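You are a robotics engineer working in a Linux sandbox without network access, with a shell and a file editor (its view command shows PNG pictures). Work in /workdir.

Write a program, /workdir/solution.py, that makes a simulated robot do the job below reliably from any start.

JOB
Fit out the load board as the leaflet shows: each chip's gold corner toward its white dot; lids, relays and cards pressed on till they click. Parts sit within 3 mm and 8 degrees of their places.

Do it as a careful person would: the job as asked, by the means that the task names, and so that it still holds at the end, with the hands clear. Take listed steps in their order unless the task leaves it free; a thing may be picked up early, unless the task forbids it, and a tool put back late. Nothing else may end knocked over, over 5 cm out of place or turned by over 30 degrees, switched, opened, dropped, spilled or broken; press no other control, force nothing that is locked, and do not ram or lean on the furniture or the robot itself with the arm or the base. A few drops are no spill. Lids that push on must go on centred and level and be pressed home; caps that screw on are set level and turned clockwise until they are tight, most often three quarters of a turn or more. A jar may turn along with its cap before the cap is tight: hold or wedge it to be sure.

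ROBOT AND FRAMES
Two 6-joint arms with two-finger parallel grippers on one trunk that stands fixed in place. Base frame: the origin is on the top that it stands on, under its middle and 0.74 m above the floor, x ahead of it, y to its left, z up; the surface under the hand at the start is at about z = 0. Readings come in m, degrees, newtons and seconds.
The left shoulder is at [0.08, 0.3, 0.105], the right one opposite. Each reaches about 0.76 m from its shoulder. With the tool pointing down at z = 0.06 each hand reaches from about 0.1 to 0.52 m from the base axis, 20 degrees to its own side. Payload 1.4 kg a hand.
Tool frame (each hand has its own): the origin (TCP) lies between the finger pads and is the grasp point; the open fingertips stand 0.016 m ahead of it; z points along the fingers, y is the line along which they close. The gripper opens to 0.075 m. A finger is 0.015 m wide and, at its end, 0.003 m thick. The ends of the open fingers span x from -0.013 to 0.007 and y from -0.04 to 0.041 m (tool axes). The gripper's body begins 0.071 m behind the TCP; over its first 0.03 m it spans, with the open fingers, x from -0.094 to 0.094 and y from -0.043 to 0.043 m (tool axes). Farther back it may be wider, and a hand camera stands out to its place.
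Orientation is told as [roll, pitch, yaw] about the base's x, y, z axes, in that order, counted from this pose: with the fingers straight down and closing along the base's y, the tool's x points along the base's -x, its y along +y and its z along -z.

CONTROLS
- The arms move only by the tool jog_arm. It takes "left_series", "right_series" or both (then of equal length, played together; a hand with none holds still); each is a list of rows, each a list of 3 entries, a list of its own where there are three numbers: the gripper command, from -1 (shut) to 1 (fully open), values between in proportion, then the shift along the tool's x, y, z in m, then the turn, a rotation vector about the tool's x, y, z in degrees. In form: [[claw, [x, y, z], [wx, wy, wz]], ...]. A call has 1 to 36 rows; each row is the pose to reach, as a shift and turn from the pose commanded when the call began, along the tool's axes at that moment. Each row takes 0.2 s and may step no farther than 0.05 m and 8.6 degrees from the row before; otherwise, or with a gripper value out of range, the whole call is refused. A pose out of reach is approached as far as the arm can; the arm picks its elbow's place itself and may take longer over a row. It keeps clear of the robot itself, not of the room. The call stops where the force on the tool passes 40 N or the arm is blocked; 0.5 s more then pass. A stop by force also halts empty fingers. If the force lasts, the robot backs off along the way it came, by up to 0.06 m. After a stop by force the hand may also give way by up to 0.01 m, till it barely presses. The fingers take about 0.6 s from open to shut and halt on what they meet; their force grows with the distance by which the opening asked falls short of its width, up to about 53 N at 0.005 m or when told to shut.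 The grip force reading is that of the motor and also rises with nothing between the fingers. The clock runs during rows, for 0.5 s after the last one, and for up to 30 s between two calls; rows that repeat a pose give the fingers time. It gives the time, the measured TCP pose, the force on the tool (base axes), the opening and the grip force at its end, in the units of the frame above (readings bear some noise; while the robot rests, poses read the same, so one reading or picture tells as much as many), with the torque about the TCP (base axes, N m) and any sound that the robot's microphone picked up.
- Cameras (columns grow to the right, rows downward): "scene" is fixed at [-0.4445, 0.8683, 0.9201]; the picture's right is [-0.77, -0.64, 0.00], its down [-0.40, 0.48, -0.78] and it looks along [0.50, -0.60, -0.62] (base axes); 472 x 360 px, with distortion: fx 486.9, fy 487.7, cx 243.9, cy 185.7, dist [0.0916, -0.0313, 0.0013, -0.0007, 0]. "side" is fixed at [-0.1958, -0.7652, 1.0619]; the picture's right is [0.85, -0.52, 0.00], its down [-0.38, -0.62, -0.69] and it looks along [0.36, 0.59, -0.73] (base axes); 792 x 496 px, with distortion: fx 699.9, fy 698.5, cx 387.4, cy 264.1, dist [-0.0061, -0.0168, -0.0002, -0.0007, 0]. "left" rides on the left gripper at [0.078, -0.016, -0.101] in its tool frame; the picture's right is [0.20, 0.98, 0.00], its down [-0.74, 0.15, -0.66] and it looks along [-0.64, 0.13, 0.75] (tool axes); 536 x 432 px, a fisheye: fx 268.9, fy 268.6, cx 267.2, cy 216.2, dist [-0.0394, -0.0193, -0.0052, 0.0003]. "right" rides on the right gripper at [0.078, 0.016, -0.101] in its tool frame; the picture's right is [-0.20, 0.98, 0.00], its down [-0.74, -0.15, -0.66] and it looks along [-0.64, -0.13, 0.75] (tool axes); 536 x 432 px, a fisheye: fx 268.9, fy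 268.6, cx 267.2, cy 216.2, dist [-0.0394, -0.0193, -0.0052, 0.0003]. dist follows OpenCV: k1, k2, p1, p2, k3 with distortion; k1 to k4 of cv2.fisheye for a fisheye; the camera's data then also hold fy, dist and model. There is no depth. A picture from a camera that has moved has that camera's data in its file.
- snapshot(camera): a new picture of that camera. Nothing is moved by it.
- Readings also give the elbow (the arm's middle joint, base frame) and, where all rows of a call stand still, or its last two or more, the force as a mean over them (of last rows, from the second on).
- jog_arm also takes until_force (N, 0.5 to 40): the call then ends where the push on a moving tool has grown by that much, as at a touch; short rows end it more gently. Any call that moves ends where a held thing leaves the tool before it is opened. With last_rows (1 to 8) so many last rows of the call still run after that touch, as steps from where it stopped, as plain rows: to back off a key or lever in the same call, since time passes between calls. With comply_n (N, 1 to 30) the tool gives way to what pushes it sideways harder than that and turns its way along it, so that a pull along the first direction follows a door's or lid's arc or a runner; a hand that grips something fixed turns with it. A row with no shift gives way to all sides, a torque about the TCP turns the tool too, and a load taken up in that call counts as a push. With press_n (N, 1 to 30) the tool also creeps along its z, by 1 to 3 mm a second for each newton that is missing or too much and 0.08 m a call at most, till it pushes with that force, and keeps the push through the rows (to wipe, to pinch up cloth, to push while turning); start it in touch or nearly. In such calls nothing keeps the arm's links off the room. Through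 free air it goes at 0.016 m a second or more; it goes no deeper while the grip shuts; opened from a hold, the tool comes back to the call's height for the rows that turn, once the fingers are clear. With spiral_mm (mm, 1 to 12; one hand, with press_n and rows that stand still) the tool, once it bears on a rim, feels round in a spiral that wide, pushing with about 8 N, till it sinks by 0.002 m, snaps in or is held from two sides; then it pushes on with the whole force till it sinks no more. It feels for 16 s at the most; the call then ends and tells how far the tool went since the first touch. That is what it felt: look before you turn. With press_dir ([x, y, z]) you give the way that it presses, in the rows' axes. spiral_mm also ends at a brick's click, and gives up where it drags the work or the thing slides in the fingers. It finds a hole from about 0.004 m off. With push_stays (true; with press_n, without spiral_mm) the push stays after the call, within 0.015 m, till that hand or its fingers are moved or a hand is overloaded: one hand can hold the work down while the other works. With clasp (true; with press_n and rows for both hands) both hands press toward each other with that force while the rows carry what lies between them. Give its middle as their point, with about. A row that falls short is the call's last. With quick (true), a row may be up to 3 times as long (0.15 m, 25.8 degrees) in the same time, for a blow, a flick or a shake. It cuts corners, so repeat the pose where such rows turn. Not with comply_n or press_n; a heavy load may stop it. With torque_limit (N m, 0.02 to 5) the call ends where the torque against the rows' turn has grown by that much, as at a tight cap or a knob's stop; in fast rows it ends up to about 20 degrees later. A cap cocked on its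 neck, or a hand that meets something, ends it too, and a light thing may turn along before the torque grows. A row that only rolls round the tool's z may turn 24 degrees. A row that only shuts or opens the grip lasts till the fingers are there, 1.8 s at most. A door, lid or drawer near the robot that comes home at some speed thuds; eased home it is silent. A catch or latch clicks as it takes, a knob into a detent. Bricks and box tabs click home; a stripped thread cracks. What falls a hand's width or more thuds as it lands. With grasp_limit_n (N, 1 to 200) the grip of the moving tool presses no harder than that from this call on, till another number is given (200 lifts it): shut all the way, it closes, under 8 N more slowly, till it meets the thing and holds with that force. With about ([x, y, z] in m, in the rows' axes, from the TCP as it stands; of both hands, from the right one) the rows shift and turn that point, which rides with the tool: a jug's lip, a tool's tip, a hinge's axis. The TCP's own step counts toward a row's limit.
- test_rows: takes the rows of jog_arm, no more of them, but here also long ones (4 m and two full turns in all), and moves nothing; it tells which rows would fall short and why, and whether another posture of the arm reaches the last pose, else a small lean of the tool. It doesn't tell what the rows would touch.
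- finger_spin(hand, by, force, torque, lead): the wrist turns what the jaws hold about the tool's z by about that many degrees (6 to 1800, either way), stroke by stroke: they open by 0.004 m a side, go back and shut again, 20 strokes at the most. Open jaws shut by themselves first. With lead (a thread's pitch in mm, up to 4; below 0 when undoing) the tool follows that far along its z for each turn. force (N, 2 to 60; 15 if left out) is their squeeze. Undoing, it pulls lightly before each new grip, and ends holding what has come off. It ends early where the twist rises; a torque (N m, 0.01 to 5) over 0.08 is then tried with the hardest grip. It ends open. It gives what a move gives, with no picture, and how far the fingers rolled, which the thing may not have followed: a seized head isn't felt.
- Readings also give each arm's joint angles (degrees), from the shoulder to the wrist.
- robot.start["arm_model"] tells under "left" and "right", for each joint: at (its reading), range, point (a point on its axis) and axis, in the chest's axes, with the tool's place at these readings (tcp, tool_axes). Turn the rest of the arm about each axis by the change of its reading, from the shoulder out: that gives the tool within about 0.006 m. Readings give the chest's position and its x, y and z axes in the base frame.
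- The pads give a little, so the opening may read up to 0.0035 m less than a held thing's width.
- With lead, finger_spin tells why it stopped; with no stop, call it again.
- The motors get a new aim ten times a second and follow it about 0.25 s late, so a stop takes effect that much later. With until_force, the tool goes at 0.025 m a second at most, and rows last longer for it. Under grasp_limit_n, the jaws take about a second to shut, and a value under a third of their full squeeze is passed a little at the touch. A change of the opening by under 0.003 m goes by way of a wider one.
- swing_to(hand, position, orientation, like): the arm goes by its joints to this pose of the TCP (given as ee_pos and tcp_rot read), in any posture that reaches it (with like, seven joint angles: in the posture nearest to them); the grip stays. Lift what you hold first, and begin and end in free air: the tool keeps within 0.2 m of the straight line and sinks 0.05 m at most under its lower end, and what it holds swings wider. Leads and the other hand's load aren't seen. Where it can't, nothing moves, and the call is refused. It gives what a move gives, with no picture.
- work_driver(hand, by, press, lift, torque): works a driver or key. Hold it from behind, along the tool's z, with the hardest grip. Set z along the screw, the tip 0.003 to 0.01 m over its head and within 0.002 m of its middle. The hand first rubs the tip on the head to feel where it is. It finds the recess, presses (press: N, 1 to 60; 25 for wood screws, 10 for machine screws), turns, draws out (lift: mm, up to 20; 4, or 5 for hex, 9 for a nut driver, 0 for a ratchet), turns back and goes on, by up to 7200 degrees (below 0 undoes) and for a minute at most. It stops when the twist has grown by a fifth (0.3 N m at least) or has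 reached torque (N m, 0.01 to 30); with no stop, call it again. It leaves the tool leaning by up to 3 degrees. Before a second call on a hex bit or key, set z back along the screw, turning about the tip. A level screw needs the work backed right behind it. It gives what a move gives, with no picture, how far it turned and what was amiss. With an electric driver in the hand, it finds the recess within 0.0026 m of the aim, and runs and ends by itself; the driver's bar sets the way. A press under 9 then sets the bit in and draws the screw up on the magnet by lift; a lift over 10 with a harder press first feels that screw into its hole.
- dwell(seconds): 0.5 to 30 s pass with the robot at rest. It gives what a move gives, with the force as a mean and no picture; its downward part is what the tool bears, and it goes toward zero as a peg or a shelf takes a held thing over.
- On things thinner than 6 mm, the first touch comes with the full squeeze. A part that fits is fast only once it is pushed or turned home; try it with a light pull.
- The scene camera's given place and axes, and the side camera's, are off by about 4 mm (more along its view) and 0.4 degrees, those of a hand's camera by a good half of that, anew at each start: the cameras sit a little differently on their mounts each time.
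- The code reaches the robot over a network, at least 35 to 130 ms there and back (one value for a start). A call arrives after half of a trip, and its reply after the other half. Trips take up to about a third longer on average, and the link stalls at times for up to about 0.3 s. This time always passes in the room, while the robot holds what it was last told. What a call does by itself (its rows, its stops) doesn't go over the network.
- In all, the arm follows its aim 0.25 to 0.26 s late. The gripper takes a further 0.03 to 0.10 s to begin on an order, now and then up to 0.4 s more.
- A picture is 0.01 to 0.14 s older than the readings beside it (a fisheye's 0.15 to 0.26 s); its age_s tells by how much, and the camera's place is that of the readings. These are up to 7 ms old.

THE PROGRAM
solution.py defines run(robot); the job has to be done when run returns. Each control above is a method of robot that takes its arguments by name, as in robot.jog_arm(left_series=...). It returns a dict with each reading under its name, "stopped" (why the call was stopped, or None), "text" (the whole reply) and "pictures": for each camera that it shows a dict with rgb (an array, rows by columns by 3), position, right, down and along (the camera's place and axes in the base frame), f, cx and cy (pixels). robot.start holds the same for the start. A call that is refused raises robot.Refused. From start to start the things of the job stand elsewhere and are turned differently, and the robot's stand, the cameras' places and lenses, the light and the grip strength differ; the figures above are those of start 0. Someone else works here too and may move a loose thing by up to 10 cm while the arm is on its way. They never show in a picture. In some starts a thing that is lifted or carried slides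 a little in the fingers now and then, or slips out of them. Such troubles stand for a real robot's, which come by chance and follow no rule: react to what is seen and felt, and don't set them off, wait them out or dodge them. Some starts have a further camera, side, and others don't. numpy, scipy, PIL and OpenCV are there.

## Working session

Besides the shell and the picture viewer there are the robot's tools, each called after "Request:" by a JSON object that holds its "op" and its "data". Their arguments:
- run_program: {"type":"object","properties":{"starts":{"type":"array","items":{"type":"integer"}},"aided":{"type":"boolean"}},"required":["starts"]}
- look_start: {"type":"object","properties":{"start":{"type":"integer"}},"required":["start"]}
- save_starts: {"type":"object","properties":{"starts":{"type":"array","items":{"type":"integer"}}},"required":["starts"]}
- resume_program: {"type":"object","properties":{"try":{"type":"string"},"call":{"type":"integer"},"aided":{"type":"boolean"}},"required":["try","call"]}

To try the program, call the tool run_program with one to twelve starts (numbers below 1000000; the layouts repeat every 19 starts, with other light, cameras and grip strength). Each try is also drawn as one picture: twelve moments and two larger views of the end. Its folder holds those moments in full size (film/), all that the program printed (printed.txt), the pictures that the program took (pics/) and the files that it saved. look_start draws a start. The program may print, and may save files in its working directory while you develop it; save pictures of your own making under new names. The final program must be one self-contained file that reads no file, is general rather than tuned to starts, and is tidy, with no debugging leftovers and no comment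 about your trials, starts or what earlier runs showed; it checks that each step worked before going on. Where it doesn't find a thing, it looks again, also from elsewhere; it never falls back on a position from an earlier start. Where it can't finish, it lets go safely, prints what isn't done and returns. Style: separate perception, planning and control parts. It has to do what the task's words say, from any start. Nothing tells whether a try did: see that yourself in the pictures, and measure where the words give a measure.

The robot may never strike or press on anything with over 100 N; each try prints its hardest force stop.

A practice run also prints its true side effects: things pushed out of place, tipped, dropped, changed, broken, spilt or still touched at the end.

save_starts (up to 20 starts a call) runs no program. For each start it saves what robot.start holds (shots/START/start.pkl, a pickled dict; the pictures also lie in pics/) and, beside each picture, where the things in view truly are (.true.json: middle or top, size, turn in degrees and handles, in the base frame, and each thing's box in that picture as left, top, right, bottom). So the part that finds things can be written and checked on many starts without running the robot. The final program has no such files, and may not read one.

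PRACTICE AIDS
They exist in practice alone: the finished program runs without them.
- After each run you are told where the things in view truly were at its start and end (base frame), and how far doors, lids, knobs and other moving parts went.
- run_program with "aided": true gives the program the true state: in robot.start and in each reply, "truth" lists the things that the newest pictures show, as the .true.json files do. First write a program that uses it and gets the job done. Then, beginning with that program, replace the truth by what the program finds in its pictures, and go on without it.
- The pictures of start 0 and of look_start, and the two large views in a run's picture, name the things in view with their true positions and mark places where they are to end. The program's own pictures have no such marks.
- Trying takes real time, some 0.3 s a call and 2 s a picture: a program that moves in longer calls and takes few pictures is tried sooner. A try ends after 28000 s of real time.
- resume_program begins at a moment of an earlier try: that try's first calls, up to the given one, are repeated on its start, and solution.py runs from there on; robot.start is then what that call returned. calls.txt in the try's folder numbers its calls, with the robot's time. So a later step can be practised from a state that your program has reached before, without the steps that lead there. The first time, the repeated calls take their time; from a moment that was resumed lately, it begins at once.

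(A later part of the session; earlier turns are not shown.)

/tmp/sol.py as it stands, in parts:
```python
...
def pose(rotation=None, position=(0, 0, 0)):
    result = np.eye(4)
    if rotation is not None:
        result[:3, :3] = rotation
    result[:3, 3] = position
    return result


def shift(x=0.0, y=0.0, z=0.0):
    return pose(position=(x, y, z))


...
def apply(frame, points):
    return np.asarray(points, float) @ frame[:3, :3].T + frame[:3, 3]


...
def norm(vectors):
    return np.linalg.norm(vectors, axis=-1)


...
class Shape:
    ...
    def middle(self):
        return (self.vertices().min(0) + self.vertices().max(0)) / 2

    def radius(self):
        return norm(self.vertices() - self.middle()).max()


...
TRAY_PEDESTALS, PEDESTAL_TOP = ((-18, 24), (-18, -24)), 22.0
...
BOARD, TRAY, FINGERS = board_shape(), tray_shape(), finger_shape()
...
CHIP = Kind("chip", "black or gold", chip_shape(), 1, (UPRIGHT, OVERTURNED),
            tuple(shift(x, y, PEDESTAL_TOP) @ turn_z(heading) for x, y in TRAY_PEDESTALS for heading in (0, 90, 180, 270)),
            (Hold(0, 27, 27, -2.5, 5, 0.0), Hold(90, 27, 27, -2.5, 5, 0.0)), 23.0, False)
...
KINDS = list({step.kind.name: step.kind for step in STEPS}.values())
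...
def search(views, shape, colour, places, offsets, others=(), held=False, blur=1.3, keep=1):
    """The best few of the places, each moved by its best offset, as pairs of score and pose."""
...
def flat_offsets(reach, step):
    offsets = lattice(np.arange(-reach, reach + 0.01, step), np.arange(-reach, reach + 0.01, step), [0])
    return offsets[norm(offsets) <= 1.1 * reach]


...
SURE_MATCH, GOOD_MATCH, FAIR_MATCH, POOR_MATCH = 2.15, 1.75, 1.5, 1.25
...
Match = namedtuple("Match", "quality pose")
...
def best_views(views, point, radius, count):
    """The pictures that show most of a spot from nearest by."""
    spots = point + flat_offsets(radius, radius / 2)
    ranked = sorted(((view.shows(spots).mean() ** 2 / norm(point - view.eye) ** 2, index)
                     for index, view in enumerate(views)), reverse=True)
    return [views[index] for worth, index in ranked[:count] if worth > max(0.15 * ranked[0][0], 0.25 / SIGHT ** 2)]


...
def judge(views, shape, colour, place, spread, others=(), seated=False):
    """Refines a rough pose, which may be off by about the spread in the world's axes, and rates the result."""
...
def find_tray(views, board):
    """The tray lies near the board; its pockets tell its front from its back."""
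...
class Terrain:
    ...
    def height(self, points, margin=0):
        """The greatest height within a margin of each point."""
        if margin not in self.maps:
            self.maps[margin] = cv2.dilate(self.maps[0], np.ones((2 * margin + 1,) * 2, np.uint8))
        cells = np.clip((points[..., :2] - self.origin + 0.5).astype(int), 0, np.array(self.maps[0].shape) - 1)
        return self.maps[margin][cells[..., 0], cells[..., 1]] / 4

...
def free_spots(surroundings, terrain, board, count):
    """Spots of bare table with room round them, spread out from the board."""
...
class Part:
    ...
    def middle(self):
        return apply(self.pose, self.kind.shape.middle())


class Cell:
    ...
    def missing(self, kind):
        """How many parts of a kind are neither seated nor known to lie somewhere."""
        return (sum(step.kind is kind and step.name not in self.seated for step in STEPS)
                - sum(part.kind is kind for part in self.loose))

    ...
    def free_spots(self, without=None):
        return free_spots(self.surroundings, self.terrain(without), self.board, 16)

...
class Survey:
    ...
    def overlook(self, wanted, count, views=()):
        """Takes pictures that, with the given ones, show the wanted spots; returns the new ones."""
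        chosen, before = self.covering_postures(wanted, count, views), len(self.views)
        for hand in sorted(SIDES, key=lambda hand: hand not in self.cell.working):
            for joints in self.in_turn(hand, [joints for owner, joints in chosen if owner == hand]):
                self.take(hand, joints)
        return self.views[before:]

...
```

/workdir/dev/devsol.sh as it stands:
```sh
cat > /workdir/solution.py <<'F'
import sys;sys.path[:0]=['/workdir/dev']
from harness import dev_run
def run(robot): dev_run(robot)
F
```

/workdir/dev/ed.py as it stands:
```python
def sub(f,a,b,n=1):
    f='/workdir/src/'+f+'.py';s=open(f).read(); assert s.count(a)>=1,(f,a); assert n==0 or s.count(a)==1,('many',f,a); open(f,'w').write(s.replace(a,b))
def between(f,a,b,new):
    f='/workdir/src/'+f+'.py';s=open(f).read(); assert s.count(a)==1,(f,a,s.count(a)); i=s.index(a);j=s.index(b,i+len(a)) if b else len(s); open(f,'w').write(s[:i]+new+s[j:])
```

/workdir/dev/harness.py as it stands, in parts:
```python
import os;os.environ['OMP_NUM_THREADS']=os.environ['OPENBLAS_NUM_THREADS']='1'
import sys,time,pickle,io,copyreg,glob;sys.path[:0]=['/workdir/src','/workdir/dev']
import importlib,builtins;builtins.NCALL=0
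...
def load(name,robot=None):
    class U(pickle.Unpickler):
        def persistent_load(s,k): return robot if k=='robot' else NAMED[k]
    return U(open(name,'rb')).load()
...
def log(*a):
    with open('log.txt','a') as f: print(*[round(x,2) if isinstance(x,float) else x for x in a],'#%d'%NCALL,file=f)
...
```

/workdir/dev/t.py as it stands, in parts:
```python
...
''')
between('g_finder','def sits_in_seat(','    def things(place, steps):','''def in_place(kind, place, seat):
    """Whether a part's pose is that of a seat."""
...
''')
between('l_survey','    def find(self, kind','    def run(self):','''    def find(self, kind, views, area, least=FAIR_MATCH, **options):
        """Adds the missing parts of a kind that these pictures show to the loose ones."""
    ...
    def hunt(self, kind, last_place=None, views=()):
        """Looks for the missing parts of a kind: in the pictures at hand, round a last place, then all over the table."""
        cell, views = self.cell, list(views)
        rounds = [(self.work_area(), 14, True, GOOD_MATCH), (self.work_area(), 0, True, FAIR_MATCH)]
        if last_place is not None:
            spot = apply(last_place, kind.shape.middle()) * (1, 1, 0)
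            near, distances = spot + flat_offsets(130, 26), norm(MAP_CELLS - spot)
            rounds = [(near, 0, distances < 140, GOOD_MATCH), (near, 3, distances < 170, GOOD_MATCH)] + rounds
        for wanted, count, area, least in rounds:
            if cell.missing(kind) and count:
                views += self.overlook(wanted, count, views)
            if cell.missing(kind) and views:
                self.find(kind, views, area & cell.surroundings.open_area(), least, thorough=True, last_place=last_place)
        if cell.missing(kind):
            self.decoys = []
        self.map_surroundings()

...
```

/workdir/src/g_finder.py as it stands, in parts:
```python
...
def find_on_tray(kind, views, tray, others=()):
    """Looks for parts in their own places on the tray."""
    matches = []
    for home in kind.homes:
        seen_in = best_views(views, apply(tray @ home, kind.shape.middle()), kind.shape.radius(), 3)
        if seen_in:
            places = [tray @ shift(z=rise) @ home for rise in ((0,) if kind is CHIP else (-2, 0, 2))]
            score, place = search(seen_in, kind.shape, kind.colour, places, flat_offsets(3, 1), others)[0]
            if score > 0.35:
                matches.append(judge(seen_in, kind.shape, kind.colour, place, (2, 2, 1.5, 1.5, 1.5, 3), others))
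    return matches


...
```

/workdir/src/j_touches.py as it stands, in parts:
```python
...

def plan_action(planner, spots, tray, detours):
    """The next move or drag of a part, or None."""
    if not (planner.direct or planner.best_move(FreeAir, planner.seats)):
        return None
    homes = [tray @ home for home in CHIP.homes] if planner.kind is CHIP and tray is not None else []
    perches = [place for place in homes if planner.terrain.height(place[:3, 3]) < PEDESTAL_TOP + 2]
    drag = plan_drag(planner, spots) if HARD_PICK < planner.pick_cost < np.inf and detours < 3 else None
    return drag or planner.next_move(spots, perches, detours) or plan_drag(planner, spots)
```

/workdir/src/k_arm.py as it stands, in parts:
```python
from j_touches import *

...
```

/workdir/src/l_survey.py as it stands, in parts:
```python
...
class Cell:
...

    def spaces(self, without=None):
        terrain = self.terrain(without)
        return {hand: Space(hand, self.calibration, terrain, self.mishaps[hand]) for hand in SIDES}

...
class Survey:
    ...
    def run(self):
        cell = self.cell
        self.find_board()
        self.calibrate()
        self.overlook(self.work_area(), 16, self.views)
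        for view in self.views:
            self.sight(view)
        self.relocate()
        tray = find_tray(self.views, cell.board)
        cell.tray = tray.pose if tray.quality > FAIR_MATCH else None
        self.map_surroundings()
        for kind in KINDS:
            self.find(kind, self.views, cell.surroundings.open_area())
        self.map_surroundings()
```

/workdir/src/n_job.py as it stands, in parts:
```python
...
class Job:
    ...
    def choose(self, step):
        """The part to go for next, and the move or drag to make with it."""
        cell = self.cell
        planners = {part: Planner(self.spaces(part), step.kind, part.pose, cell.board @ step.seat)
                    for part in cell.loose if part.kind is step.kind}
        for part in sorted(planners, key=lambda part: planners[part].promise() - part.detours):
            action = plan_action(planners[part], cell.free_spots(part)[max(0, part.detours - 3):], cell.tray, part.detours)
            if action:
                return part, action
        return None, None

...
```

View /tmp/m.png

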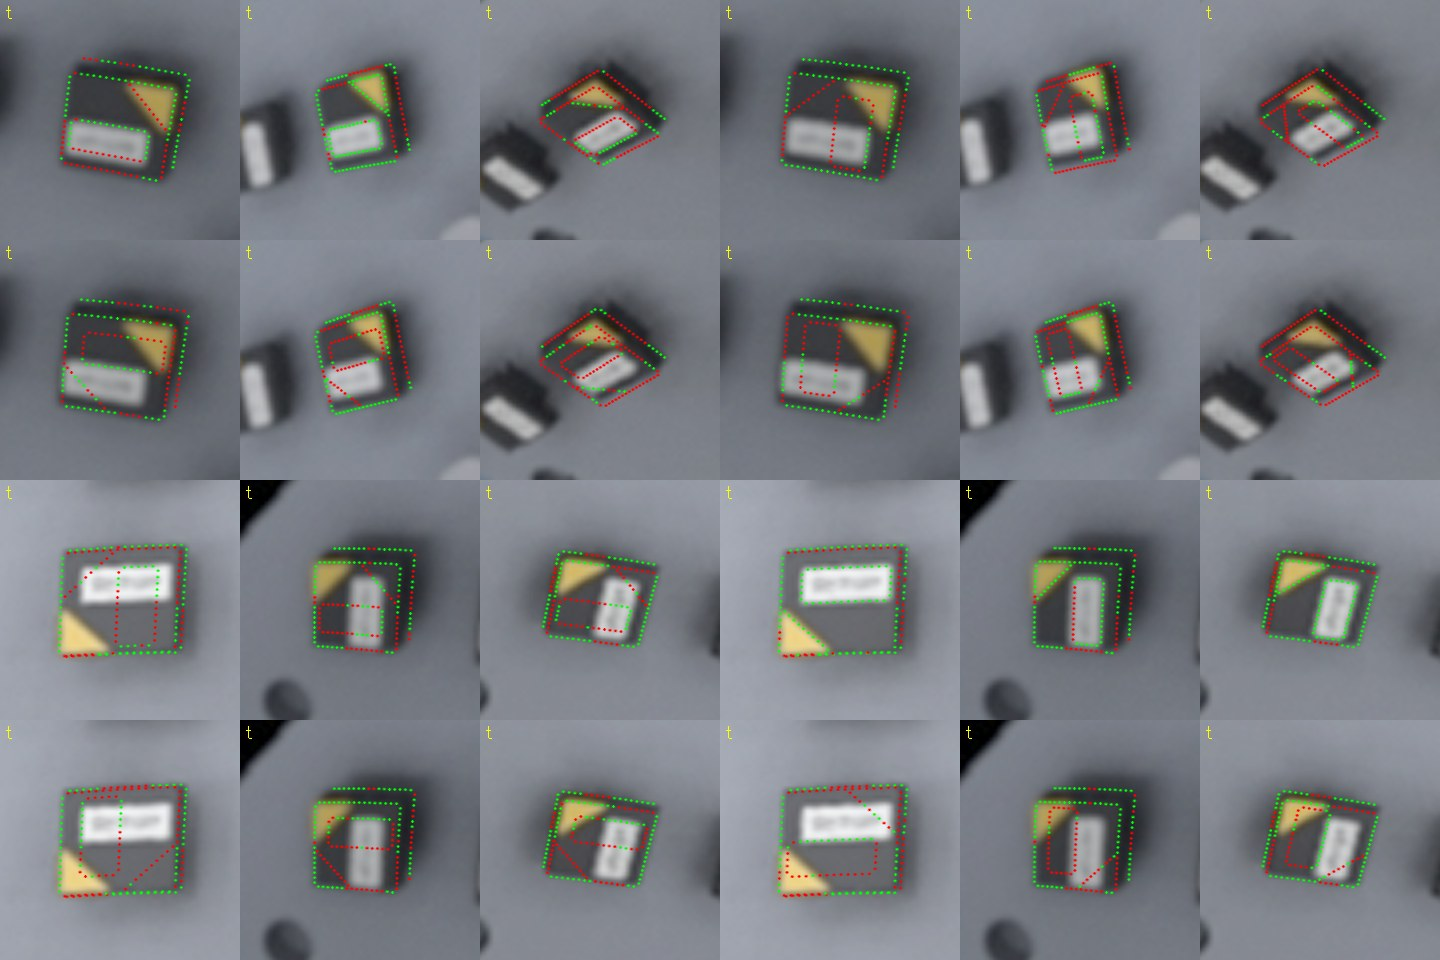

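```bash
cd /tmp/w; cat > t3.py <<'E'
import sys;sys.path[:0]=['/workdir/dev']
from harness import *
fs=sorted(glob.glob('/workdir/ck/0[3-4]*_survey*'))[int(sys.argv[1])::2]
for f in fs:
    try: job=load(f)
    except Exception as e: print(f[12:28],'ERR',repr(e)[:60]);continue
    s=job.survey;c=job.cell;views=s.views;tray=c.tray
    if tray is None: print(f[12:28],'no tray');continue
    if any(v.rgb is None for v in views): print(f[12:28],'no pics');continue
    others=[(BOARD,c.board),(TRAY,c.tray)];out=[]
    for kind in KINDS:
        best={}
        for home in kind.homes:
            seen_in = best_views(views, apply(tray @ home, kind.shape.middle()), kind.shape.radius(), 3)
            if not seen_in: continue
            places = [tray @ shift(z=rise) @ home for rise in ((0,) if kind is CHIP else (-2, 0, 2))]
            score, place = search(seen_in, kind.shape, kind.colour, places, flat_offsets(3, 1), others)[0]
            if score>0.35:
                m=judge(seen_in, kind.shape, kind.colour, place, (2, 2, 1.5, 1.5, 1.5, 3), others)
                q=np.mean([judge([v], kind.shape, kind.colour, m.pose, (2, 2, 1.5, 1.5, 1.5, 3), others).quality for v in seen_in])
                k=tuple(home[:2,3]);best[k]=max(best.get(k,(0,0)),(round(float(q),2),round(float(m.quality),2)))
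        out+=[(kind.name,*best.values())] if best else []
    print(f[12:26],out,flush=True)
E
(python t3.py 0 > o0 2>&1 & python t3.py 1 > o1 2>&1; wait); sort o0 o1
```

```text
032_start61_su [('chip', (2.09, 2.09), (2.24, 2.23)), ('heat sink', (0.81, 0.78), (0.76, 0.74)), ('white relay', (0.79, 0.7), (0.96, 0.9), (0.83, 0.8), (0.92, 0.82))]
033_start46_su [('chip', (2.01, 2.01), (2.05, 2.03)), ('heat sink', (0.56, 0.56), (0.72, 0.67)), ('white relay', (0.88, 0.89), (0.91, 0.88), (0.99, 0.94), (0.98, 0.98)), ('red card', (0.95, 0.79)), ('yellow card', (0.95, 0.79))]
033_start49_su [('chip', (2.0, 2.0), (2.01, 1.97)), ('heat sink', (0.65, 0.63), (0.78, 0.72)), ('white relay', (0.92, 0.84), (0.79, 0.76), (0.78, 0.84), (0.8, 0.78)), ('red card', (0.61, 0.61)), ('yellow card', (0.61, 0.61))]
033_start50_su [('chip', (2.1, 2.08), (2.14, 2.13)), ('heat sink', (0.85, 0.76), (0.68, 0.62)), ('white relay', (0.75, 0.69), (0.67, 0.62), (0.6, 0.6), (0.76, 0.72))]
033_start51_su [('chip', (1.85, 1.83), (1.92, 1.9)), ('heat sink', (0.7, 0.69), (0.66, 0.58)), ('white relay', (0.71, 0.73), (0.77, 0.78), (0.8, 0.77), (0.77, 0.74))]
033_start53_su [('chip', (2.0, 1.98), (2.0, 1.97)), ('heat sink', (0.73, 0.73), (0.62, 0.59)), ('white relay', (0.77, 0.72), (0.64, 0.63), (0.55, 0.54), (0.75, 0.65))]
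033_start55_su [('chip', (2.15, 1.77), (2.1, 1.86)), ('heat sink', (0.58, 0.57), (0.79, 0.77)), ('white relay', (0.86, 0.82), (0.85, 0.8), (0.78, 0.71), (0.75, 0.72))]
033_start56_su [('chip', (2.11, 1.98), (2.1, 1.97)), ('heat sink', (0.68, 0.62), (0.66, 0.64)), ('white relay', (0.72, 0.72), (0.73, 0.65), (0.72, 0.7), (0.8, 0.74))]
034_start58_su [('chip', (2.06, 2.04), (2.01, 2.01)), ('heat sink', (0.59, 0.58), (0.61, 0.62)), ('white relay', (0.58, 0.59), (0.61, 0.55), (0.64, 0.62), (0.64, 0.68))]
034_start60_su [('chip', (2.15, 2.09), (2.09, 2.02)), ('heat sink', (0.78, 0.7), (0.62, 0.59)), ('white relay', (0.81, 0.77), (0.62, 0.57), (0.62, 0.63), (0.74, 0.75))]
034_start64_su [('chip', (2.08, 1.95), (2.02, 1.95)), ('heat sink', (1.72, 1.59), (0.64, 0.62)), ('white relay', (0.67, 0.66), (0.64, 0.61), (0.85, 0.79), (0.88, 0.86))]
034_start68_su [('chip', (2.07, 2.0), (2.09, 2.04)), ('heat sink', (0.74, 0.68), (0.68, 0.68)), ('white relay', (0.63, 0.63), (0.83, 0.81), (0.87, 0.8), (0.83, 0.8))]
034_start70_su [('chip', (1.83, 1.78), (1.97, 1.97)), ('heat sink', (0.76, 0.74), (0.74, 0.67)), ('white relay', (0.58, 0.6), (0.78, 0.77), (0.79, 0.77), (0.85, 0.81))]
034_start73_su [('chip', (1.99, 1.93), (1.98, 1.88)), ('heat sink', (0.68, 0.66), (0.82, 0.78)), ('white relay', (0.72, 0.72), (0.8, 0.76), (0.77, 0.75), (0.84, 0.79)), ('red card', (2.05, 1.98)), ('yellow card', (1.34, 1.26))]
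035_start76_su [('chip', (1.91, 1.9), (1.92, 1.91)), ('heat sink', (0.63, 0.62), (0.46, 0.45)), ('white relay', (0.68, 0.67), (0.71, 0.67), (0.76, 0.68), (0.59, 0.66))]
035_start78_su [('chip', (2.07, 2.01), (2.2, 2.16)), ('heat sink', (0.78, 0.72), (0.77, 0.74)), ('white relay', (0.78, 0.75), (0.66, 0.6), (0.8, 0.74), (0.82, 0.77)), ('red card', (0.81, 0.71)), ('yellow card', (0.81, 0.71))]
035_start81_su [('chip', (2.18, 2.18), (2.1, 2.1)), ('heat sink', (0.66, 0.56), (0.71, 0.69)), ('white relay', (0.83, 0.79), (0.77, 0.78), (0.87, 0.86), (0.93, 0.9))]
035_start82_su [('chip', (2.18, 2.06), (2.24, 2.17)), ('heat sink', (0.74, 0.66), (0.6, 0.57)), ('white relay', (0.76, 0.76), (0.67, 0.65), (0.76, 0.72), (0.71, 0.68)), ('red card', (0.87, 0.71)), ('yellow card', (0.87, 0.71))]
035_start84_su [('chip', (1.99, 1.95), (2.0, 2.01)), ('heat sink', (0.51, 0.51), (0.72, 0.7)), ('white relay', (0.66, 0.65), (0.7, 0.67), (0.65, 0.6), (0.61, 0.58)), ('red card', (0.77, 0.59)), ('yellow card', (0.77, 0.59))]
035_start87_su [('chip', (2.0, 1.97), (1.99, 1.97)), ('heat sink', (0.63, 0.62), (0.71, 0.71)), ('white relay', (0.64, 0.64), (0.78, 0.73), (0.93, 0.87), (1.06, 0.91))]
035_start89_su [('chip', (1.84, 1.78), (2.0, 2.0)), ('heat sink', (0.69, 0.68), (0.73, 0.7)), ('white relay', (0.7, 0.67), (0.64, 0.68), (0.77, 0.76), (0.72, 0.55))]
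038_start100_s [('chip', (2.12, 2.11), (2.23, 2.16)), ('heat sink', (0.67, 0.67), (0.69, 0.62)), ('white relay', (0.76, 0.72), (0.83, 0.81), (0.92, 0.93), (0.92, 0.87))]
038_start104_sur no tray
038_start105_s [('chip', (2.16, 2.03), (2.07, 1.95)), ('heat sink', (0.71, 0.73), (0.63, 0.62)), ('white relay', (0.7, 0.7), (0.72, 0.69), (0.76, 0.77), (0.77, 0.76)), ('red card', (0.8, 0.75)), ('yellow card', (0.8, 0.75))]
038_start109_s [('chip', (1.87, 1.67), (1.99, 1.97)), ('heat sink', (0.66, 0.6), (0.74, 0.67)), ('white relay', (0.78, 0.79), (0.68, 0.65), (0.64, 0.64), (0.84, 0.77))]
038_start110_s [('chip', (2.09, 1.96), (1.99, 1.94)), ('heat sink', (0.78, 0.76), (0.65, 0.64)), ('white relay', (0.69, 0.67), (0.7, 0.68), (0.69, 0.67), (0.87, 0.81))]
038_start112_s [('chip', (2.14, 2.04), (2.11, 2.03)), ('heat sink', (0.56, 0.55), (0.88, 0.87)), ('white relay', (0.91, 0.88), (0.95, 0.86), (0.8, 0.78), (0.74, 0.71))]
038_start95_su [('chip', (2.12, 1.89), (2.17, 1.94)), ('heat sink', (0.72, 0.67), (0.59, 0.54)), ('white relay', (0.7, 0.68), (0.61, 0.6), (0.72, 0.74), (0.77, 0.75))]
038_start99_su [('chip', (2.09, 2.01), (2.19, 2.15)), ('heat sink', (0.78, 0.69), (0.66, 0.52)), ('white relay', (0.67, 0.69), (0.71, 0.7), (0.68, 0.65), (0.86, 0.81))]
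039_start115_s [('chip', (2.04, 2.03), (1.99, 1.99)), ('heat sink', (0.57, 0.55), (0.62, 0.59)), ('white relay', (0.56, 0.56), (0.61, 0.57), (0.73, 0.69), (0.73, 0.7))]
039_start116_s [('chip', (1.93, 1.88), (2.2, 2.05)), ('heat sink', (0.61, 0.6), (0.77, 0.73)), ('white relay', (0.75, 0.73), (0.57, 0.58), (0.77, 0.71), (0.9, 0.86)), ('red card', (0.75, 0.6)), ('yellow card', (0.75, 0.6))]
039_start117_s [('chip', (2.24, 2.14), (2.12, 2.07)), ('heat sink', (0.78, 0.68), (0.6, 0.6)), ('white relay', (0.76, 0.66), (0.7, 0.67), (0.61, 0.61), (0.74, 0.75))]
039_start120_s [('chip', (2.19, 2.09), (2.23, 2.18)), ('heat sink', (0.68, 0.63), (0.61, 0.57)), ('white relay', (0.72, 0.7), (0.52, 0.53), (0.68, 0.64), (0.82, 0.75)), ('red card', (0.77, 0.73)), ('yellow card', (0.77, 0.73))]
039_start121_s [('chip', (1.89, 1.82), (2.02, 1.9)), ('heat sink', (1.8, 1.75), (0.76, 0.66)), ('white relay', (0.64, 0.64), (0.74, 0.7), (0.64, 0.79), (0.92, 0.94))]
039_start123_s [('chip', (1.92, 1.9), (2.07, 2.03)), ('heat sink', (0.69, 0.65), (0.68, 0.65)), ('white relay', (0.72, 0.71), (0.68, 0.68), (0.66, 0.61), (0.83, 0.74))]
039_start125_s [('chip', (2.0, 1.97), (2.06, 2.04)), ('heat sink', (0.67, 0.68), (0.71, 0.72)), ('orange relay', (0.81, 0.71)), ('white relay', (0.86, 0.8), (0.74, 0.72), (0.99, 0.94), (0.98, 0.92))]
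039_start126_s [('chip', (1.99, 1.93), (2.14, 2.1)), ('heat sink', (0.71, 0.68), (0.72, 0.72)), ('white relay', (0.87, 0.83), (0.73, 0.66), (0.73, 0.68), (0.88, 0.78))]
039_start127_s [('chip', (1.99, 1.94), (2.1, 2.09)), ('heat sink', (0.55, 0.55), (0.63, 0.59)), ('white relay', (0.63, 0.62), (0.78, 0.68), (0.89, 0.83), (0.72, 0.71))]
039_start128_s [('chip', (2.34, 2.24), (2.32, 2.26)), ('heat sink', (0.82, 0.77), (0.64, 0.62)), ('white relay', (0.82, 0.83), (0.7, 0.71), (0.71, 0.68), (0.67, 0.67))]
039_start130_s [('chip', (2.11, 2.01), (2.12, 2.11)), ('heat sink', (0.69, 0.68), (0.63, 0.59)), ('white relay', (0.6, 0.59), (0.78, 0.69), (0.7, 0.7), (0.77, 0.77)), ('red card', (1.9, 1.8)), ('yellow card', (1.23, 1.14))]
039_start132_s [('chip', (1.83, 1.84), (2.0, 1.97)), ('heat sink', (0.7, 0.68), (0.66, 0.67)), ('white relay', (0.68, 0.7), (0.73, 0.71), (0.72, 0.66), (0.94, 0.86)), ('red card', (0.67, 0.61)), ('yellow card', (0.67, 0.61))]
043_start70459 [('chip', (1.65, 1.39), (1.94, 1.89)), ('heat sink', (1.69, 1.62), (0.75, 0.68)), ('white relay', (0.73, 0.65), (0.64, 0.62), (0.72, 0.83), (0.79, 0.8))]
```

```bash
cd /workdir; cat > /tmp/e.py <<'E'
from ed import *
sub('g_finder','''    """Looks for parts in their own places on the tray."""
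    matches = []
''','''    """Looks for parts in their own places on the tray. The pictures may disagree a little, so each is rated by itself."""
    matches, spread = [], (2, 2, 1.5, 1.5, 1.5, 3)
''')
sub('g_finder','''                matches.append(judge(seen_in, kind.shape, kind.colour, place, (2, 2, 1.5, 1.5, 1.5, 3), others))
''','''                place = judge(seen_in, kind.shape, kind.colour, place, spread, others).pose
                qualities = [judge([view], kind.shape, kind.colour, place, spread, others).quality for view in seen_in]
                matches.append(Match(np.mean(qualities), place))
''')
sub('j_touches','def plan_action(planner, spots, tray, detours):','def plan_action(planner, spots, perches, detours):')
sub('j_touches','''    homes = [tray @ home for home in CHIP.homes] if planner.kind is CHIP and tray is not None else []
    perches = [place for place in homes if planner.terrain.height(place[:3, 3]) < PEDESTAL_TOP + 2]
''','')
sub('l_survey','''    def spaces(self, without=None):
''','''    def perches(self, part):
        """The poses in which a chip may be set on a pedestal: on its own, or on any bare one if no chip is missing."""
        if part.kind is not CHIP or self.tray is None:
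            return []
        terrain = self.terrain(part)
        bare = [place for place in self.tray @ np.array(CHIP.homes) if terrain.height(place[:3, 3]) < PEDESTAL_TOP + 2]
        return [place for place in bare if not self.missing(CHIP) or norm(place[:3, 3] - part.pose[:3, 3]) < 12]

    def spaces(self, without=None):
''')
sub('n_job','''            action = plan_action(planners[part], cell.free_spots(part)[max(0, part.detours - 3):], cell.tray, part.detours)
''','''            spots = cell.free_spots(part)[max(0, part.detours - 3):]
            action = plan_action(planners[part], spots, cell.perches(part), part.detours)
''')
sub('l_survey','''        tray = find_tray(self.views, cell.board)
        cell.tray = tray.pose if tray.quality > FAIR_MATCH else None
''','''        self.find_tray(self.views)
''')
sub('l_survey','''    def find(self, kind, views, area''','''    def find_tray(self, views):
        match = find_tray(views, self.cell.board)
        log(' tray', match.quality)  #D
        self.cell.tray = match.pose if match.quality > FAIR_MATCH else None

    def find(self, kind, views, area''')
sub('l_survey','''                views += self.overlook(wanted, count, views)
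''','''                views += self.overlook(wanted, count, views)
                if cell.tray is None:
                    self.find_tray(views)
''')
E
cd dev; PYTHONPATH=.:$PYTHONPATH python /tmp/e.py; cd ..; sh dev/devsol.sh; sed -n 1,60p src/j_touches.py
```

```text
from j_grasps import *


# ======================================================================================================================
# Planning: pressing and dragging with the fingertips
# ======================================================================================================================

FINGERTIP = np.array([TIP_INNER, TIP_OUTER, (-8.5, 0, 15), (-8.5, 2.7, 15), TIP_BACK])
DRAGS = np.array([length * np.array([cos(heading), sin(heading), 0])
                  for length in (35, 65, 95) for heading in range(0, 360, 30)])

# tool: the tool's pose when the fingertips touch the part. way: how far they then draw it.
Touch = namedtuple("Touch", "cost hand tool opening way")


def orientations(leans):
    """Tool orientations with the fingers leaning by these angles, to all sides."""
    return [turn_z(side) @ turn_y(lean) @ turn_z(heading - side) @ pose(TOOL_DOWN)
            for lean in leans for side in range(0, 360 if lean else 1, 30) for heading in range(0, 360, 30)]


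def touching(orientation, point, opening):
    """The tool pose that sets the fingers' lowest corners on a point."""
    corners = apply(orientation, np.vstack([finger_points(FINGERTIP, side, opening) for side in (-1, 1)]))
    return pose(position=point - corners[corners[:, 2] < corners[:, 2].min() + 1.2].mean(0)) @ orientation


def touch_cost(space, tools, opening):
    skin = finger_skin(opening)
    if min(space.terrain.clearance(apply(tool, skin[skin[:, 2] > -25]), 2) for tool in tools) < TIP_CLEARANCE:
        return np.inf
    return (lean_of(tools[0]) / 30) ** 2 + posture_cost(space, tools + [shift(z=LIFT) @ tool for tool in tools], opening)


def plan_press(spaces, kind, place):
    """How to press straight down on a part that stands in its seat, or None."""
    top = apply(place, (0, 0, kind.shape.vertices()[:, 2].max()))
    opening = 2 * kind.bore + 8 if kind.bore else 0.0
    for leans in ((0,), (10, 20)):
        tools = [touching(orientation, top, opening) for orientation in orientations(leans)]
        options = [Touch(touch_cost(space, [tool], opening), hand, tool, opening, np.zeros(3))
                   for hand, space in spaces.items() for tool in tools]
        best = min(options, key=lambda touch: touch.cost)
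        if best.cost < np.inf:
            return best
    return None


def top_points(kind, place):
    """A few points on a lying part's highest faces, well apart and away from their rims."""
    own = Terrain(np.zeros(MAP_CELLS.shape[:2]), [(kind.shape, place)])
    middle = apply(place, kind.shape.middle())
    points = middle + flat_offsets(30, 1.5)
    points[:, 2] = own.height(points)
    level = own.height(points[:, None] + flat_offsets(4, 4) * 1.1).min(1) > points[:, 2].max() - 1.5
    points = points[level & (norm((points - middle)[:, :2]) >= (kind.bore and kind.bore + 5))]
    chosen, spacing = [], 4 if is_small(kind) else 16
    for point in points[np.argsort(norm(points - middle))]:
        if all(norm(point - other) > spacing for other in chosen):
            chosen.append(point)
```

Request:
{"op": "run_program", "data": {"starts": [70459,1909,1905,678913], "aided": true}}

```text
start 70459: the program ran to its end; ended at 759 s after 459 calls; force stops 0; side effects: none; picture: runs/044_start70459/film.png
truly, at the start (base frame, m): contact block middle [0.444, 0.154, 0.009], turned 101.0 degrees; chip nest middle [0.259, 0.327, 0.007], turned -64.0 degrees; set-up chip middle [0.301, -0.143, 0.025], turned -91.0 degrees; heat sink middle [0.459, -0.188, 0.014], turned -79.0 degrees; contact block middle [0.334, 0.444, 0.009], turned -28.0 degrees; chip nest middle [0.173, 0.332, 0.007], turned 100.0 degrees; set-up chip middle [0.301, -0.191, 0.025], turned -1.0 degrees; heat sink middle [0.348, -0.105, 0.018], turned 13.0 degrees; socket lid middle [0.38, 0.363, 0.005], turned 141.0 degrees; socket lid middle [0.496, 0.336, 0.005], turned -73.0 degrees; orange relay middle [0.181, -0.073, 0.015], turned -60.0 degrees; white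 relay middle [0.138, -0.123, 0.015], turned -116.0 degrees; orange relay middle [0.431, 0.011, 0.015], turned -96.0 degrees; orange relay middle [0.347, -0.289, 0.015], turned 119.0 degrees; red plug-in card middle [0.113, 0.006, 0.004], turned 0.0 degrees; yellow plug-in card middle [0.414, -0.057, 0.011], turned -90.0 degrees
truly, at the end (base frame, m): contact block middle [0.264, 0.031, 0.022], turned 90.0 degrees; chip nest middle [0.264, 0.119, 0.03], turned -90.0 degrees; set-up chip middle [0.264, 0.119, 0.033], turned -90.0 degrees; heat sink middle [0.264, 0.031, 0.049], turned -49.0 degrees; contact block middle [0.264, 0.119, 0.022], turned -90.0 degrees; chip nest middle [0.264, 0.031, 0.03], turned -90.0 degrees; set-up chip middle [0.264, 0.031, 0.033], turned -90.0 degrees; heat sink middle [0.264, 0.119, 0.049], turned 43.0 degrees; socket lid middle [0.264, 0.119, 0.041], turned 90.0 degrees; socket lid middle [0.264, 0.031, 0.041], turned -90.0 degrees; orange relay middle [0.33, 0.132, 0.029], turned -90.0 degrees; white relay middle [0.33, 0.094, 0.03], turned -90.0 degrees; orange relay middle [0.33, 0.018, 0.029], turned -91.0 degrees; orange relay middle [0.33, 0.056, 0.029], turned 90.0 degrees; red plug-in card middle [0.29, 0.183, 0.04], turned -90.0 degrees; yellow plug-in card middle [0.29, -0.033, 0.039], turned -90.0 degrees
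The board is fitted out.

start 1909: the program ran to its end; ended at 887 s after 520 calls; force stops 0; side effects: none; picture: runs/044_start1909/film.png
truly, at the start (base frame, m): contact block middle [0.421, 0.323, 0.009], turned 132.0 degrees; chip nest middle [0.109, 0.422, 0.007], turned -93.0 degrees; set-up chip middle [0.297, -0.058, 0.025], turned -90.0 degrees; heat sink middle [0.13, 0.04, 0.014], turned 93.0 degrees; contact block middle [0.081, 0.531, 0.009], turned 59.0 degrees; chip nest middle [0.419, 0.488, 0.007], turned 156.0 degrees; set-up chip middle [0.297, -0.106, 0.025], turned 0.0 degrees; heat sink middle [0.031, -0.082, 0.014], turned 100.0 degrees; socket lid middle [0.26, 0.476, 0.005], turned 56.0 degrees; socket lid middle [0.434, 0.213, 0.005], turned -103.0 degrees; orange relay middle [0.395, 0.043, 0.015], turned 92.0 degrees; white relay middle [0.43, 0.029, 0.015], turned 67.0 degrees; orange relay middle [0.409, 0.094, 0.015], turned -136.0 degrees; orange relay middle [0.401, -0.189, 0.008], turned 156.0 degrees; red plug-in card middle [0.142, -0.053, 0.004], turned 63.0 degrees; yellow plug-in card middle [0.515, -0.077, 0.004], turned -179.0 degrees
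truly, at the end (base frame, m): contact block middle [0.264, 0.131, 0.022], turned 90.0 degrees; chip nest middle [0.264, 0.131, 0.03], turned -90.0 degrees; set-up chip middle [0.264, 0.22, 0.033], turned -90.0 degrees; heat sink middle [0.264, 0.219, 0.049], turned 94.0 degrees; contact block middle [0.264, 0.219, 0.022], turned -90.0 degrees; chip nest middle [0.264, 0.219, 0.03], turned 90.0 degrees; set-up chip middle [0.264, 0.132, 0.033], turned -90.0 degrees; heat sink middle [0.264, 0.131, 0.049], turned 100.0 degrees; socket lid middle [0.264, 0.219, 0.041], turned -90.0 degrees; socket lid middle [0.264, 0.131, 0.041], turned -90.0 degrees; orange relay middle [0.33, 0.156, 0.03], turned 90.0 degrees; white relay middle [0.33, 0.194, 0.029], turned 90.0 degrees; orange relay middle [0.33, 0.232, 0.029], turned 90.0 degrees; orange relay middle [0.33, 0.118, 0.029], turned -89.0 degrees; red plug-in card middle [0.29, 0.283, 0.04], turned -90.0 degrees; yellow plug-in card middle [0.29, 0.067, 0.04], turned -90.0 degrees
orange relay in K4: out of reach; trying anew
yellow card in J2: the yellow card is not where it was seen; trying anew
The board is fitted out.

start 1905: the program ran to its end; ended at 759 s after 468 calls; force stops 0; side effects: none; picture: runs/044_start1905/film.png
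truly, at the start (base frame, m): contact block middle [0.431, 0.436, 0.009], turned -83.0 degrees; chip nest middle [0.254, 0.499, 0.007], turned -118.0 degrees; set-up chip middle [0.276, 0.052, 0.025], turned -98.0 degrees; heat sink middle [0.362, -0.123, 0.014], turned -86.0 degrees; contact block middle [0.309, 0.664, 0.009], turned -138.0 degrees; chip nest middle [0.26, 0.582, 0.007], turned -25.0 degrees; set-up chip middle [0.269, 0.004, 0.025], turned -8.0 degrees; heat sink middle [0.468, 0.014, 0.014], turned -120.0 degrees; socket lid middle [0.058, 0.431, 0.005], turned 121.0 degrees; socket lid middle [0.473, 0.621, 0.005], turned 37.0 degrees; orange relay middle [0.166, 0.234, 0.015], turned -179.0 degrees; white relay middle [0.14, 0.289, 0.015], turned 111.0 degrees; orange relay middle [0.092, -0.056, 0.015], turned -89.0 degrees; orange relay middle [0.472, -0.083, 0.015], turned 157.0 degrees; red plug-in card middle [0.173, 0.012, 0.011], turned -8.0 degrees; yellow plug-in card middle [0.413, 0.273, 0.004], turned -32.0 degrees
truly, at the end (base frame, m): contact block middle [0.264, 0.319, 0.022], turned -90.0 degrees; chip nest middle [0.264, 0.319, 0.03], turned 90.0 degrees; set-up chip middle [0.265, 0.232, 0.033], turned -90.0 degrees; heat sink middle [0.264, 0.231, 0.049], turned -86.0 degrees; contact block middle [0.264, 0.231, 0.022], turned -90.0 degrees; chip nest middle [0.264, 0.231, 0.03], turned -90.0 degrees; set-up chip middle [0.264, 0.32, 0.033], turned -90.0 degrees; heat sink middle [0.264, 0.319, 0.049], turned -120.0 degrees; socket lid middle [0.264, 0.231, 0.041], turned 90.0 degrees; socket lid middle [0.264, 0.319, 0.041], turned 90.0 degrees; orange relay middle [0.33, 0.256, 0.029], turned -89.0 degrees; white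 relay middle [0.33, 0.294, 0.029], turned 90.0 degrees; orange relay middle [0.33, 0.332, 0.029], turned -90.0 degrees; orange relay middle [0.33, 0.218, 0.029], turned 90.0 degrees; red plug-in card middle [0.29, 0.383, 0.039], turned 90.0 degrees; yellow plug-in card middle [0.29, 0.167, 0.039], turned -91.0 degrees
The board is fitted out.

start 678913: the program ran to its end; ended at 890 s after 527 calls; force stops 0; side effects: none; picture: runs/044_start678913/film.png
truly, at the start (base frame, m): contact block middle [0.431, 0.436, 0.009], turned -83.0 degrees; chip nest middle [0.254, 0.499, 0.007], turned -118.0 degrees; set-up chip middle [0.276, 0.052, 0.025], turned -98.0 degrees; heat sink middle [0.362, -0.123, 0.014], turned -86.0 degrees; contact block middle [0.309, 0.664, 0.009], turned -138.0 degrees; chip nest middle [0.26, 0.582, 0.007], turned -25.0 degrees; set-up chip middle [0.269, 0.004, 0.025], turned -8.0 degrees; heat sink middle [0.468, 0.014, 0.014], turned -120.0 degrees; socket lid middle [0.058, 0.431, 0.005], turned 121.0 degrees; socket lid middle [0.473, 0.621, 0.005], turned 37.0 degrees; orange relay middle [0.166, 0.234, 0.015], turned -179.0 degrees; white relay middle [0.14, 0.289, 0.015], turned 111.0 degrees; orange relay middle [0.092, -0.056, 0.015], turned -89.0 degrees; orange relay middle [0.472, -0.083, 0.015], turned 157.0 degrees; red plug-in card middle [0.173, 0.012, 0.011], turned -8.0 degrees; yellow plug-in card middle [0.413, 0.273, 0.004], turned -32.0 degrees
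truly, at the end (base frame, m): contact block middle [0.264, 0.231, 0.022], turned -90.0 degrees; chip nest middle [0.264, 0.319, 0.03], turned 90.0 degrees; set-up chip middle [0.264, 0.232, 0.033], turned -90.0 degrees; heat sink middle [0.264, 0.231, 0.049], turned -85.0 degrees; contact block middle [0.264, 0.319, 0.022], turned -90.0 degrees; chip nest middle [0.264, 0.231, 0.03], turned -90.0 degrees; set-up chip middle [0.263, 0.319, 0.033], turned -90.0 degrees; heat sink middle [0.264, 0.319, 0.049], turned -120.0 degrees; socket lid middle [0.264, 0.231, 0.041], turned 90.0 degrees; socket lid middle [0.264, 0.319, 0.041], turned 90.0 degrees; orange relay middle [0.33, 0.332, 0.03], turned 90.0 degrees; white relay middle [0.33, 0.294, 0.03], turned 89.0 degrees; orange relay middle [0.33, 0.256, 0.029], turned -90.0 degrees; orange relay middle [0.33, 0.218, 0.029], turned 90.0 degrees; red plug-in card middle [0.29, 0.383, 0.039], turned 90.0 degrees; yellow plug-in card middle [0.29, 0.167, 0.04], turned -90.0 degrees
The board is fitted out.
```

```bash
cd /workdir; sed -n '/^yellow card in J2/,$p' runs/044_start1909/log.txt | cut -c1-190 | head -50; for s in 1905 678913; do echo == $s; sed -n '/^heat sink on site 1/,/^orange relay in K1/p' runs/044_start$s/log.txt | grep -v "board\|now" | cut -c1-150 | head -48; done
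```

```text
yellow card in J2 at [518. -79.   4.] right 1.6 DRAG [-56.29 -32.5    0.  ] #447
 inspect 2.51 [ 2.3  -1.18 -1.    0.46 -0.19  0.88] #451
 touched [-0.67  1.69 -1.71 -0.61 -0.07 -0.03] [3.2, 2.1, 2.5] #456
 dragged 19.82 2.0 [-17.28  -9.7    0.46] [-56.29 -32.5    0.  ] [4.5, 3.2, 4.9] #457
 dragged 47.42 2.0 [-42.05 -22.01  -4.07] [-56.29 -32.5    0.  ] [0.1, 1.5, 0.7] #458
 dragged 70.62 2.0 [-61.09 -35.42 -10.47] [-56.29 -32.5    0.  ] [5.1, 3.7, 1.8] #459
yellow card in J2 at [ 457. -116.    3.] right 1.2 ('stage [160. 111.   1.]', 7, 7, 56, 72) #461
 inspect 0.68 [  -3.88   46.66   13.27    5.73 -132.72  115.11] #464
TROUBLE Lost('the yellow card is not where it was seen') [([500, -88, 4], -173.0, 82)] #464
 find yellow card [(2.35, [502.0, -89.0, 3.0], 0.15)] #468
yellow card in J2 at [502. -89.   3.] right 3.1 ('stage [144. 104.   1.]', 29, 30, 56, 72) #468
 inspect 2.35 [ 0.21  2.15 -0.43  0.05  0.18  0.41] #471
 down [-0.78  0.77  0.18 -0.39 -0.17 -0.05] #474
 closed 54.4 [-1.09  0.65 -0.2  -0.59 -0.17 -0.05] #475
  held 2.32 0 [-0.13 -0.02 -1.05 -0.21  0.41  0.32] #478
 set down [ 0.25  2.76 -0.23  0.63 -0.23 -0.37] [-0.25  0.6   2.7 ] #480
yellow card in J2 at [160.  89.   4.] left 2.6 ('final', 7, 75, 56, 72) #483
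 inspect 2.64 [-0.08  1.34 -1.6   0.72 -0.27  0.64] #488
 down [-0.99 -0.47 -0.84 -0.   -0.16  0.03] #491
 closed 54.7 [-2.37 -0.05 -1.48  0.03 -0.65 -0.05] #492
  wall 0.2 [  0.  130.5 -14.3] #493
  held 2.29 0 [-0.97  0.07 -0.93 -0.03  0.31  0.02] #495
  board fit 0.93 165 #495
  board [-1.06  0.37 -0.58  0.29  0.38  0.17] #495
  loosened [-0.91  9.43  1.97] 55.6 6.0 #497
  swung [-0.21  2.01  1.24] 55.7 5.5 #498
  held 2.36 0 [-3.4  -0.01  1.08 -0.28  3.22  0.12] #502
  tilt -3.22 [-0.06 -2.63 45.56] true [([289, 317, 42], 90.0, 7)] #502
  held 2.43 0 [ 0.04 -0.04 -0.16 -0.08  0.48  0.03] #504
  board fit 0.95 370 #504
  board [ 1.57 -0.65  0.44 -0.29  0.02 -0.46] #504
  now [-1.33  0.48 10.58] 0.33 #505
  now [ 0.93  0.72 11.91] 0.36 #506
  now [ 0.92 -0.08 10.82] 0.42 #507
  held 2.43 0 [ 0.28 -0.06 -0.52 -0.03 -0.35  0.  ] #508
  board fit 0.93 341 #508
  board [-0.38 -0.02 -0.03  0.02  0.04  0.12] #508
  now [ 0.64 -0.29 13.33] 0.02 #509
  now [-0.51 -0.06 10.62] 0.16 #510
  in [-0.38 -0.35  6.94] 10.0 [3.1, -3.7, 6.8] #511
  home [0.1  0.07 6.57] [2.3, -3.2, 8.7] #512
   press [292.05  66.48  75.95] [2.1, -1.9, 10.5] False #513
   press [291.97  66.52  72.85] [0.5, -0.9, 10.9] True #514
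  pushed [-0.13  0.27  0.98] [-1.6, -0.1, 13.9] #515
  released [0.05 0.46 2.2 ] True #518
  board fit 0.9 355 #519
 SEAT yellow card in J2 2.33 [-0.01  0.08  1.33 -0.67 -0.91 -0.21] #519
 TRUTH [-2.  1.  1.] -90.0 1 [0.016, 0.063] #519
CK 15 call 519 t 880.7 cpu 77 #519
== 1905
heat sink on site 1 at [475.  18.  14.] left 1.1 ('final', 15, 15, 32, 48) #213
 inspect 2.33 [-0.16 -2.86  0.1  -0.32 -0.26 -0.  ] #216
 down [ 0.35  0.07  0.56 -0.19  0.13 -0.07] #219
 closed 30.5 [ 1.04 -0.05  2.   -0.2   0.02 -0.08] #220
  held 2.1 0 [ 0.54  0.02 -1.08  0.02  0.46 -0.  ] #223
  held 2.1 0 [ 0.21 -0.03 -0.39 -0.02 -0.07  0.  ] #226
  in [-1.17 -0.31  9.32] 10.0 [0.0, 0.6, 9.9] #229
  pushed [-1.22  0.02  9.29] [0.9, 0.0, 13.5] #230
  spiral [ 0.6  -0.09  0.94] [-0.3, -0.6, 0.6] #233
  home [ 0.71 -0.16  0.81] [-0.2, -0.6, 4.9] #234
  released [ 0.71 -0.21  0.91] False #237
 SEAT heat sink on site 1 2.49 [ 0.47 -0.45 -0.65 -0.07 -0.25 -0.  ] #238
 TRUTH [-6. -3. -1.] -120.0 0 [0.035, 0.063] #238
CK 8 call 238 t 399.8 cpu 44 #238
heat sink on site 2 at [ 369. -120.   13.] left 1.5 ('final', 22, 23, 32, 48) #238
 inspect 2.13 [-1.83 -2.37  1.48 -0.76 -0.49 -0.05] #241
 down [-0.77 -0.2   0.28  0.08  0.06  0.02] #244
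 closed 30.3 [-2.02  0.55  0.57 -0.01 -0.34  0.05] #245
  held 1.49 0 [-0.33 -0.06 -0.22  0.   -2.01 -0.01] #248
  held 1.66 0 [-0.65  0.05  0.7   0.04 -0.62 -0.01] #252
  in [-0.19  0.56  7.99] 10.0 [1.8, 1.0, 8.7] #256
  pushed [-0.02  0.96  7.88] [0.8, -0.3, 12.4] #257
  spiral [ 0.28 -1.4  -1.  ] [-0.1, 0.0, 0.1] #260
  home [ 0.66 -1.42 -1.4 ] [-2.6, -1.6, 0.8] #261
  released [ 0.65 -1.45 -1.31] False #264
 SEAT heat sink on site 2 2.26 [ 0.12 -0.49 -0.95 -0.43 -0.01  0.  ] #265
 TRUTH [-6. -3. -1.] -86.0 0 [0.035, 0.063] #265
CK 9 call 265 t 447.2 cpu 45 #265
orange relay in K1 at [ 99. -52.  16.] left 0.4 ('final', 0, 0, 21, 37) #265
== 678913
heat sink on site 1 at [475.  17.  14.] left 1.2 ('final', 15, 15, 32, 48) #218
 inspect 2.27 [ 0.3  -1.94  0.36 -0.1  -0.35  0.01] #221
 down [ 0.38 -0.4  -0.2   0.02 -0.2  -0.02] #223
 closed 30.8 [ 1.41 -0.19 -0.08 -0.06  0.3   0.06] #224
  held 2.07 0 [ 0.72  0.26  1.11 -0.18 -1.18  0.03] #227
  held 1.94 0 [ 0.13 -0.05 -0.26 -0.06 -0.73  0.01] #230
  in [-0.01 -0.12  7.63] 10.0 [1.1, 1.6, 7.7] #232
  pushed [-0.04 -0.05  7.46] [1.7, 1.8, 11.8] #233
  spiral [ 2.37 -0.86 -1.88] [-1.3, 0.1, 0.3] #236
  home [ 2.24 -0.55 -2.  ] [1.4, 2.1, 1.2] #237
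  released [ 2.14 -0.65 -2.  ] False #240
 SEAT heat sink on site 1 2.4 [ 0.47  0.21 -0.54  0.19 -0.2   0.  ] #241
 TRUTH [-6. -3. -1.] -120.0 0 [0.035, 0.063] #241
CK 8 call 241 t 424.8 cpu 47 #241
heat sink on site 2 at [ 369. -120.   13.] left 1.5 ('final', 23, 23, 32, 48) #241
 inspect 2.21 [-2.85 -2.93  3.41 -0.95 -0.17 -0.12] #244
 down [-1.07  1.73  0.34 -0.44 -0.11 -0.1 ] #247
 closed 30.4 [-2.37  2.49  0.33 -0.61 -0.31 -0.05] #248
  held 1.63 0 [-0.39 -0.07  0.54  0.08 -1.73 -0.04] #251
  held 1.65 0 [-0.47  0.07  0.52  0.1  -0.58 -0.03] #254
  in [-0.42  1.19  8.02] 10.0 [0.6, -1.2, 8.3] #259
  pushed [-0.27  1.5   7.89] [1.0, 0.3, 11.5] #260
  spiral [0.51 0.48 8.55] [-0.2, -0.3, 0.1] #263
  home [ 0.49 -0.09  7.94] [-3.6, 1.6, 11.3] #264
  pushed [0.67 0.12 7.71] [-0.7, 0.7, 14.7] #265
  pushed [0.79 0.42 7.17] [-2.0, 0.2, 17.0] #266
  pushed [0.28 1.15 5.2 ] [-0.6, 0.2, 20.7] #267
  held 1.65 0 [-0.88  0.04  1.02 -0.01  0.22  0.01] #270
  clipped [0.01 1.13 0.74] #270
  held 1.65 0 [-0.78  0.01  1.04 -0.03  0.07  0.01] #274
  clipped [-0.    1.09  0.71] #274
  in [-0.78 -0.05  7.84] 10.0 [1.8, -0.3, 9.1] #275
  pushed [-0.67  0.09  7.72] [1.1, -0.1, 11.5] #276
  spiral [-0.   -1.61 -1.15] [0.1, 0.0, -0.3] #279
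  home [ 0.6  -1.63 -1.46] [-0.2, -1.2, 2.9] #280
  released [ 0.49 -1.88 -1.57] False #283
 SEAT heat sink on site 2 2.32 [ 0.45 -0.22 -0.8  -0.38 -0.19  0.  ] #284
 TRUTH [-6. -3. -1.] -85.0 0 [0.035, 0.063] #284
CK 9 call 284 t 506.7 cpu 49 #284
orange relay in K1 at [172. 237.  16.] left 0.4 ('final', 0, 0, 16, 32) #284
```

```bash
cd /workdir; python - <<'E'
import glob,cv2,numpy as np,os,json
ims=[]
for d,a,b in (('040_start1905',285,400),('042_start678913',290,420)):
    fs=sorted(glob.glob(f'runs/{d}/pics/*.png'))
    fs=[f for f in fs if a<=int(os.path.basename(f)[:3])<=b][:24]
    for f in fs:
        im=cv2.imread(f)[70:290,150:380].copy(); cv2.putText(im,os.path.basename(f)[:-4],(3,14),0,.5,(0,255,255),1); ims.append(im)
    while len(ims)%8: ims.append(ims[0]*0)
cv2.imwrite('/tmp/m.png',np.vstack([np.hstack(ims[i:i+8]) for i in range(0,len(ims),8)]))
E
```

```text
(no output)
```

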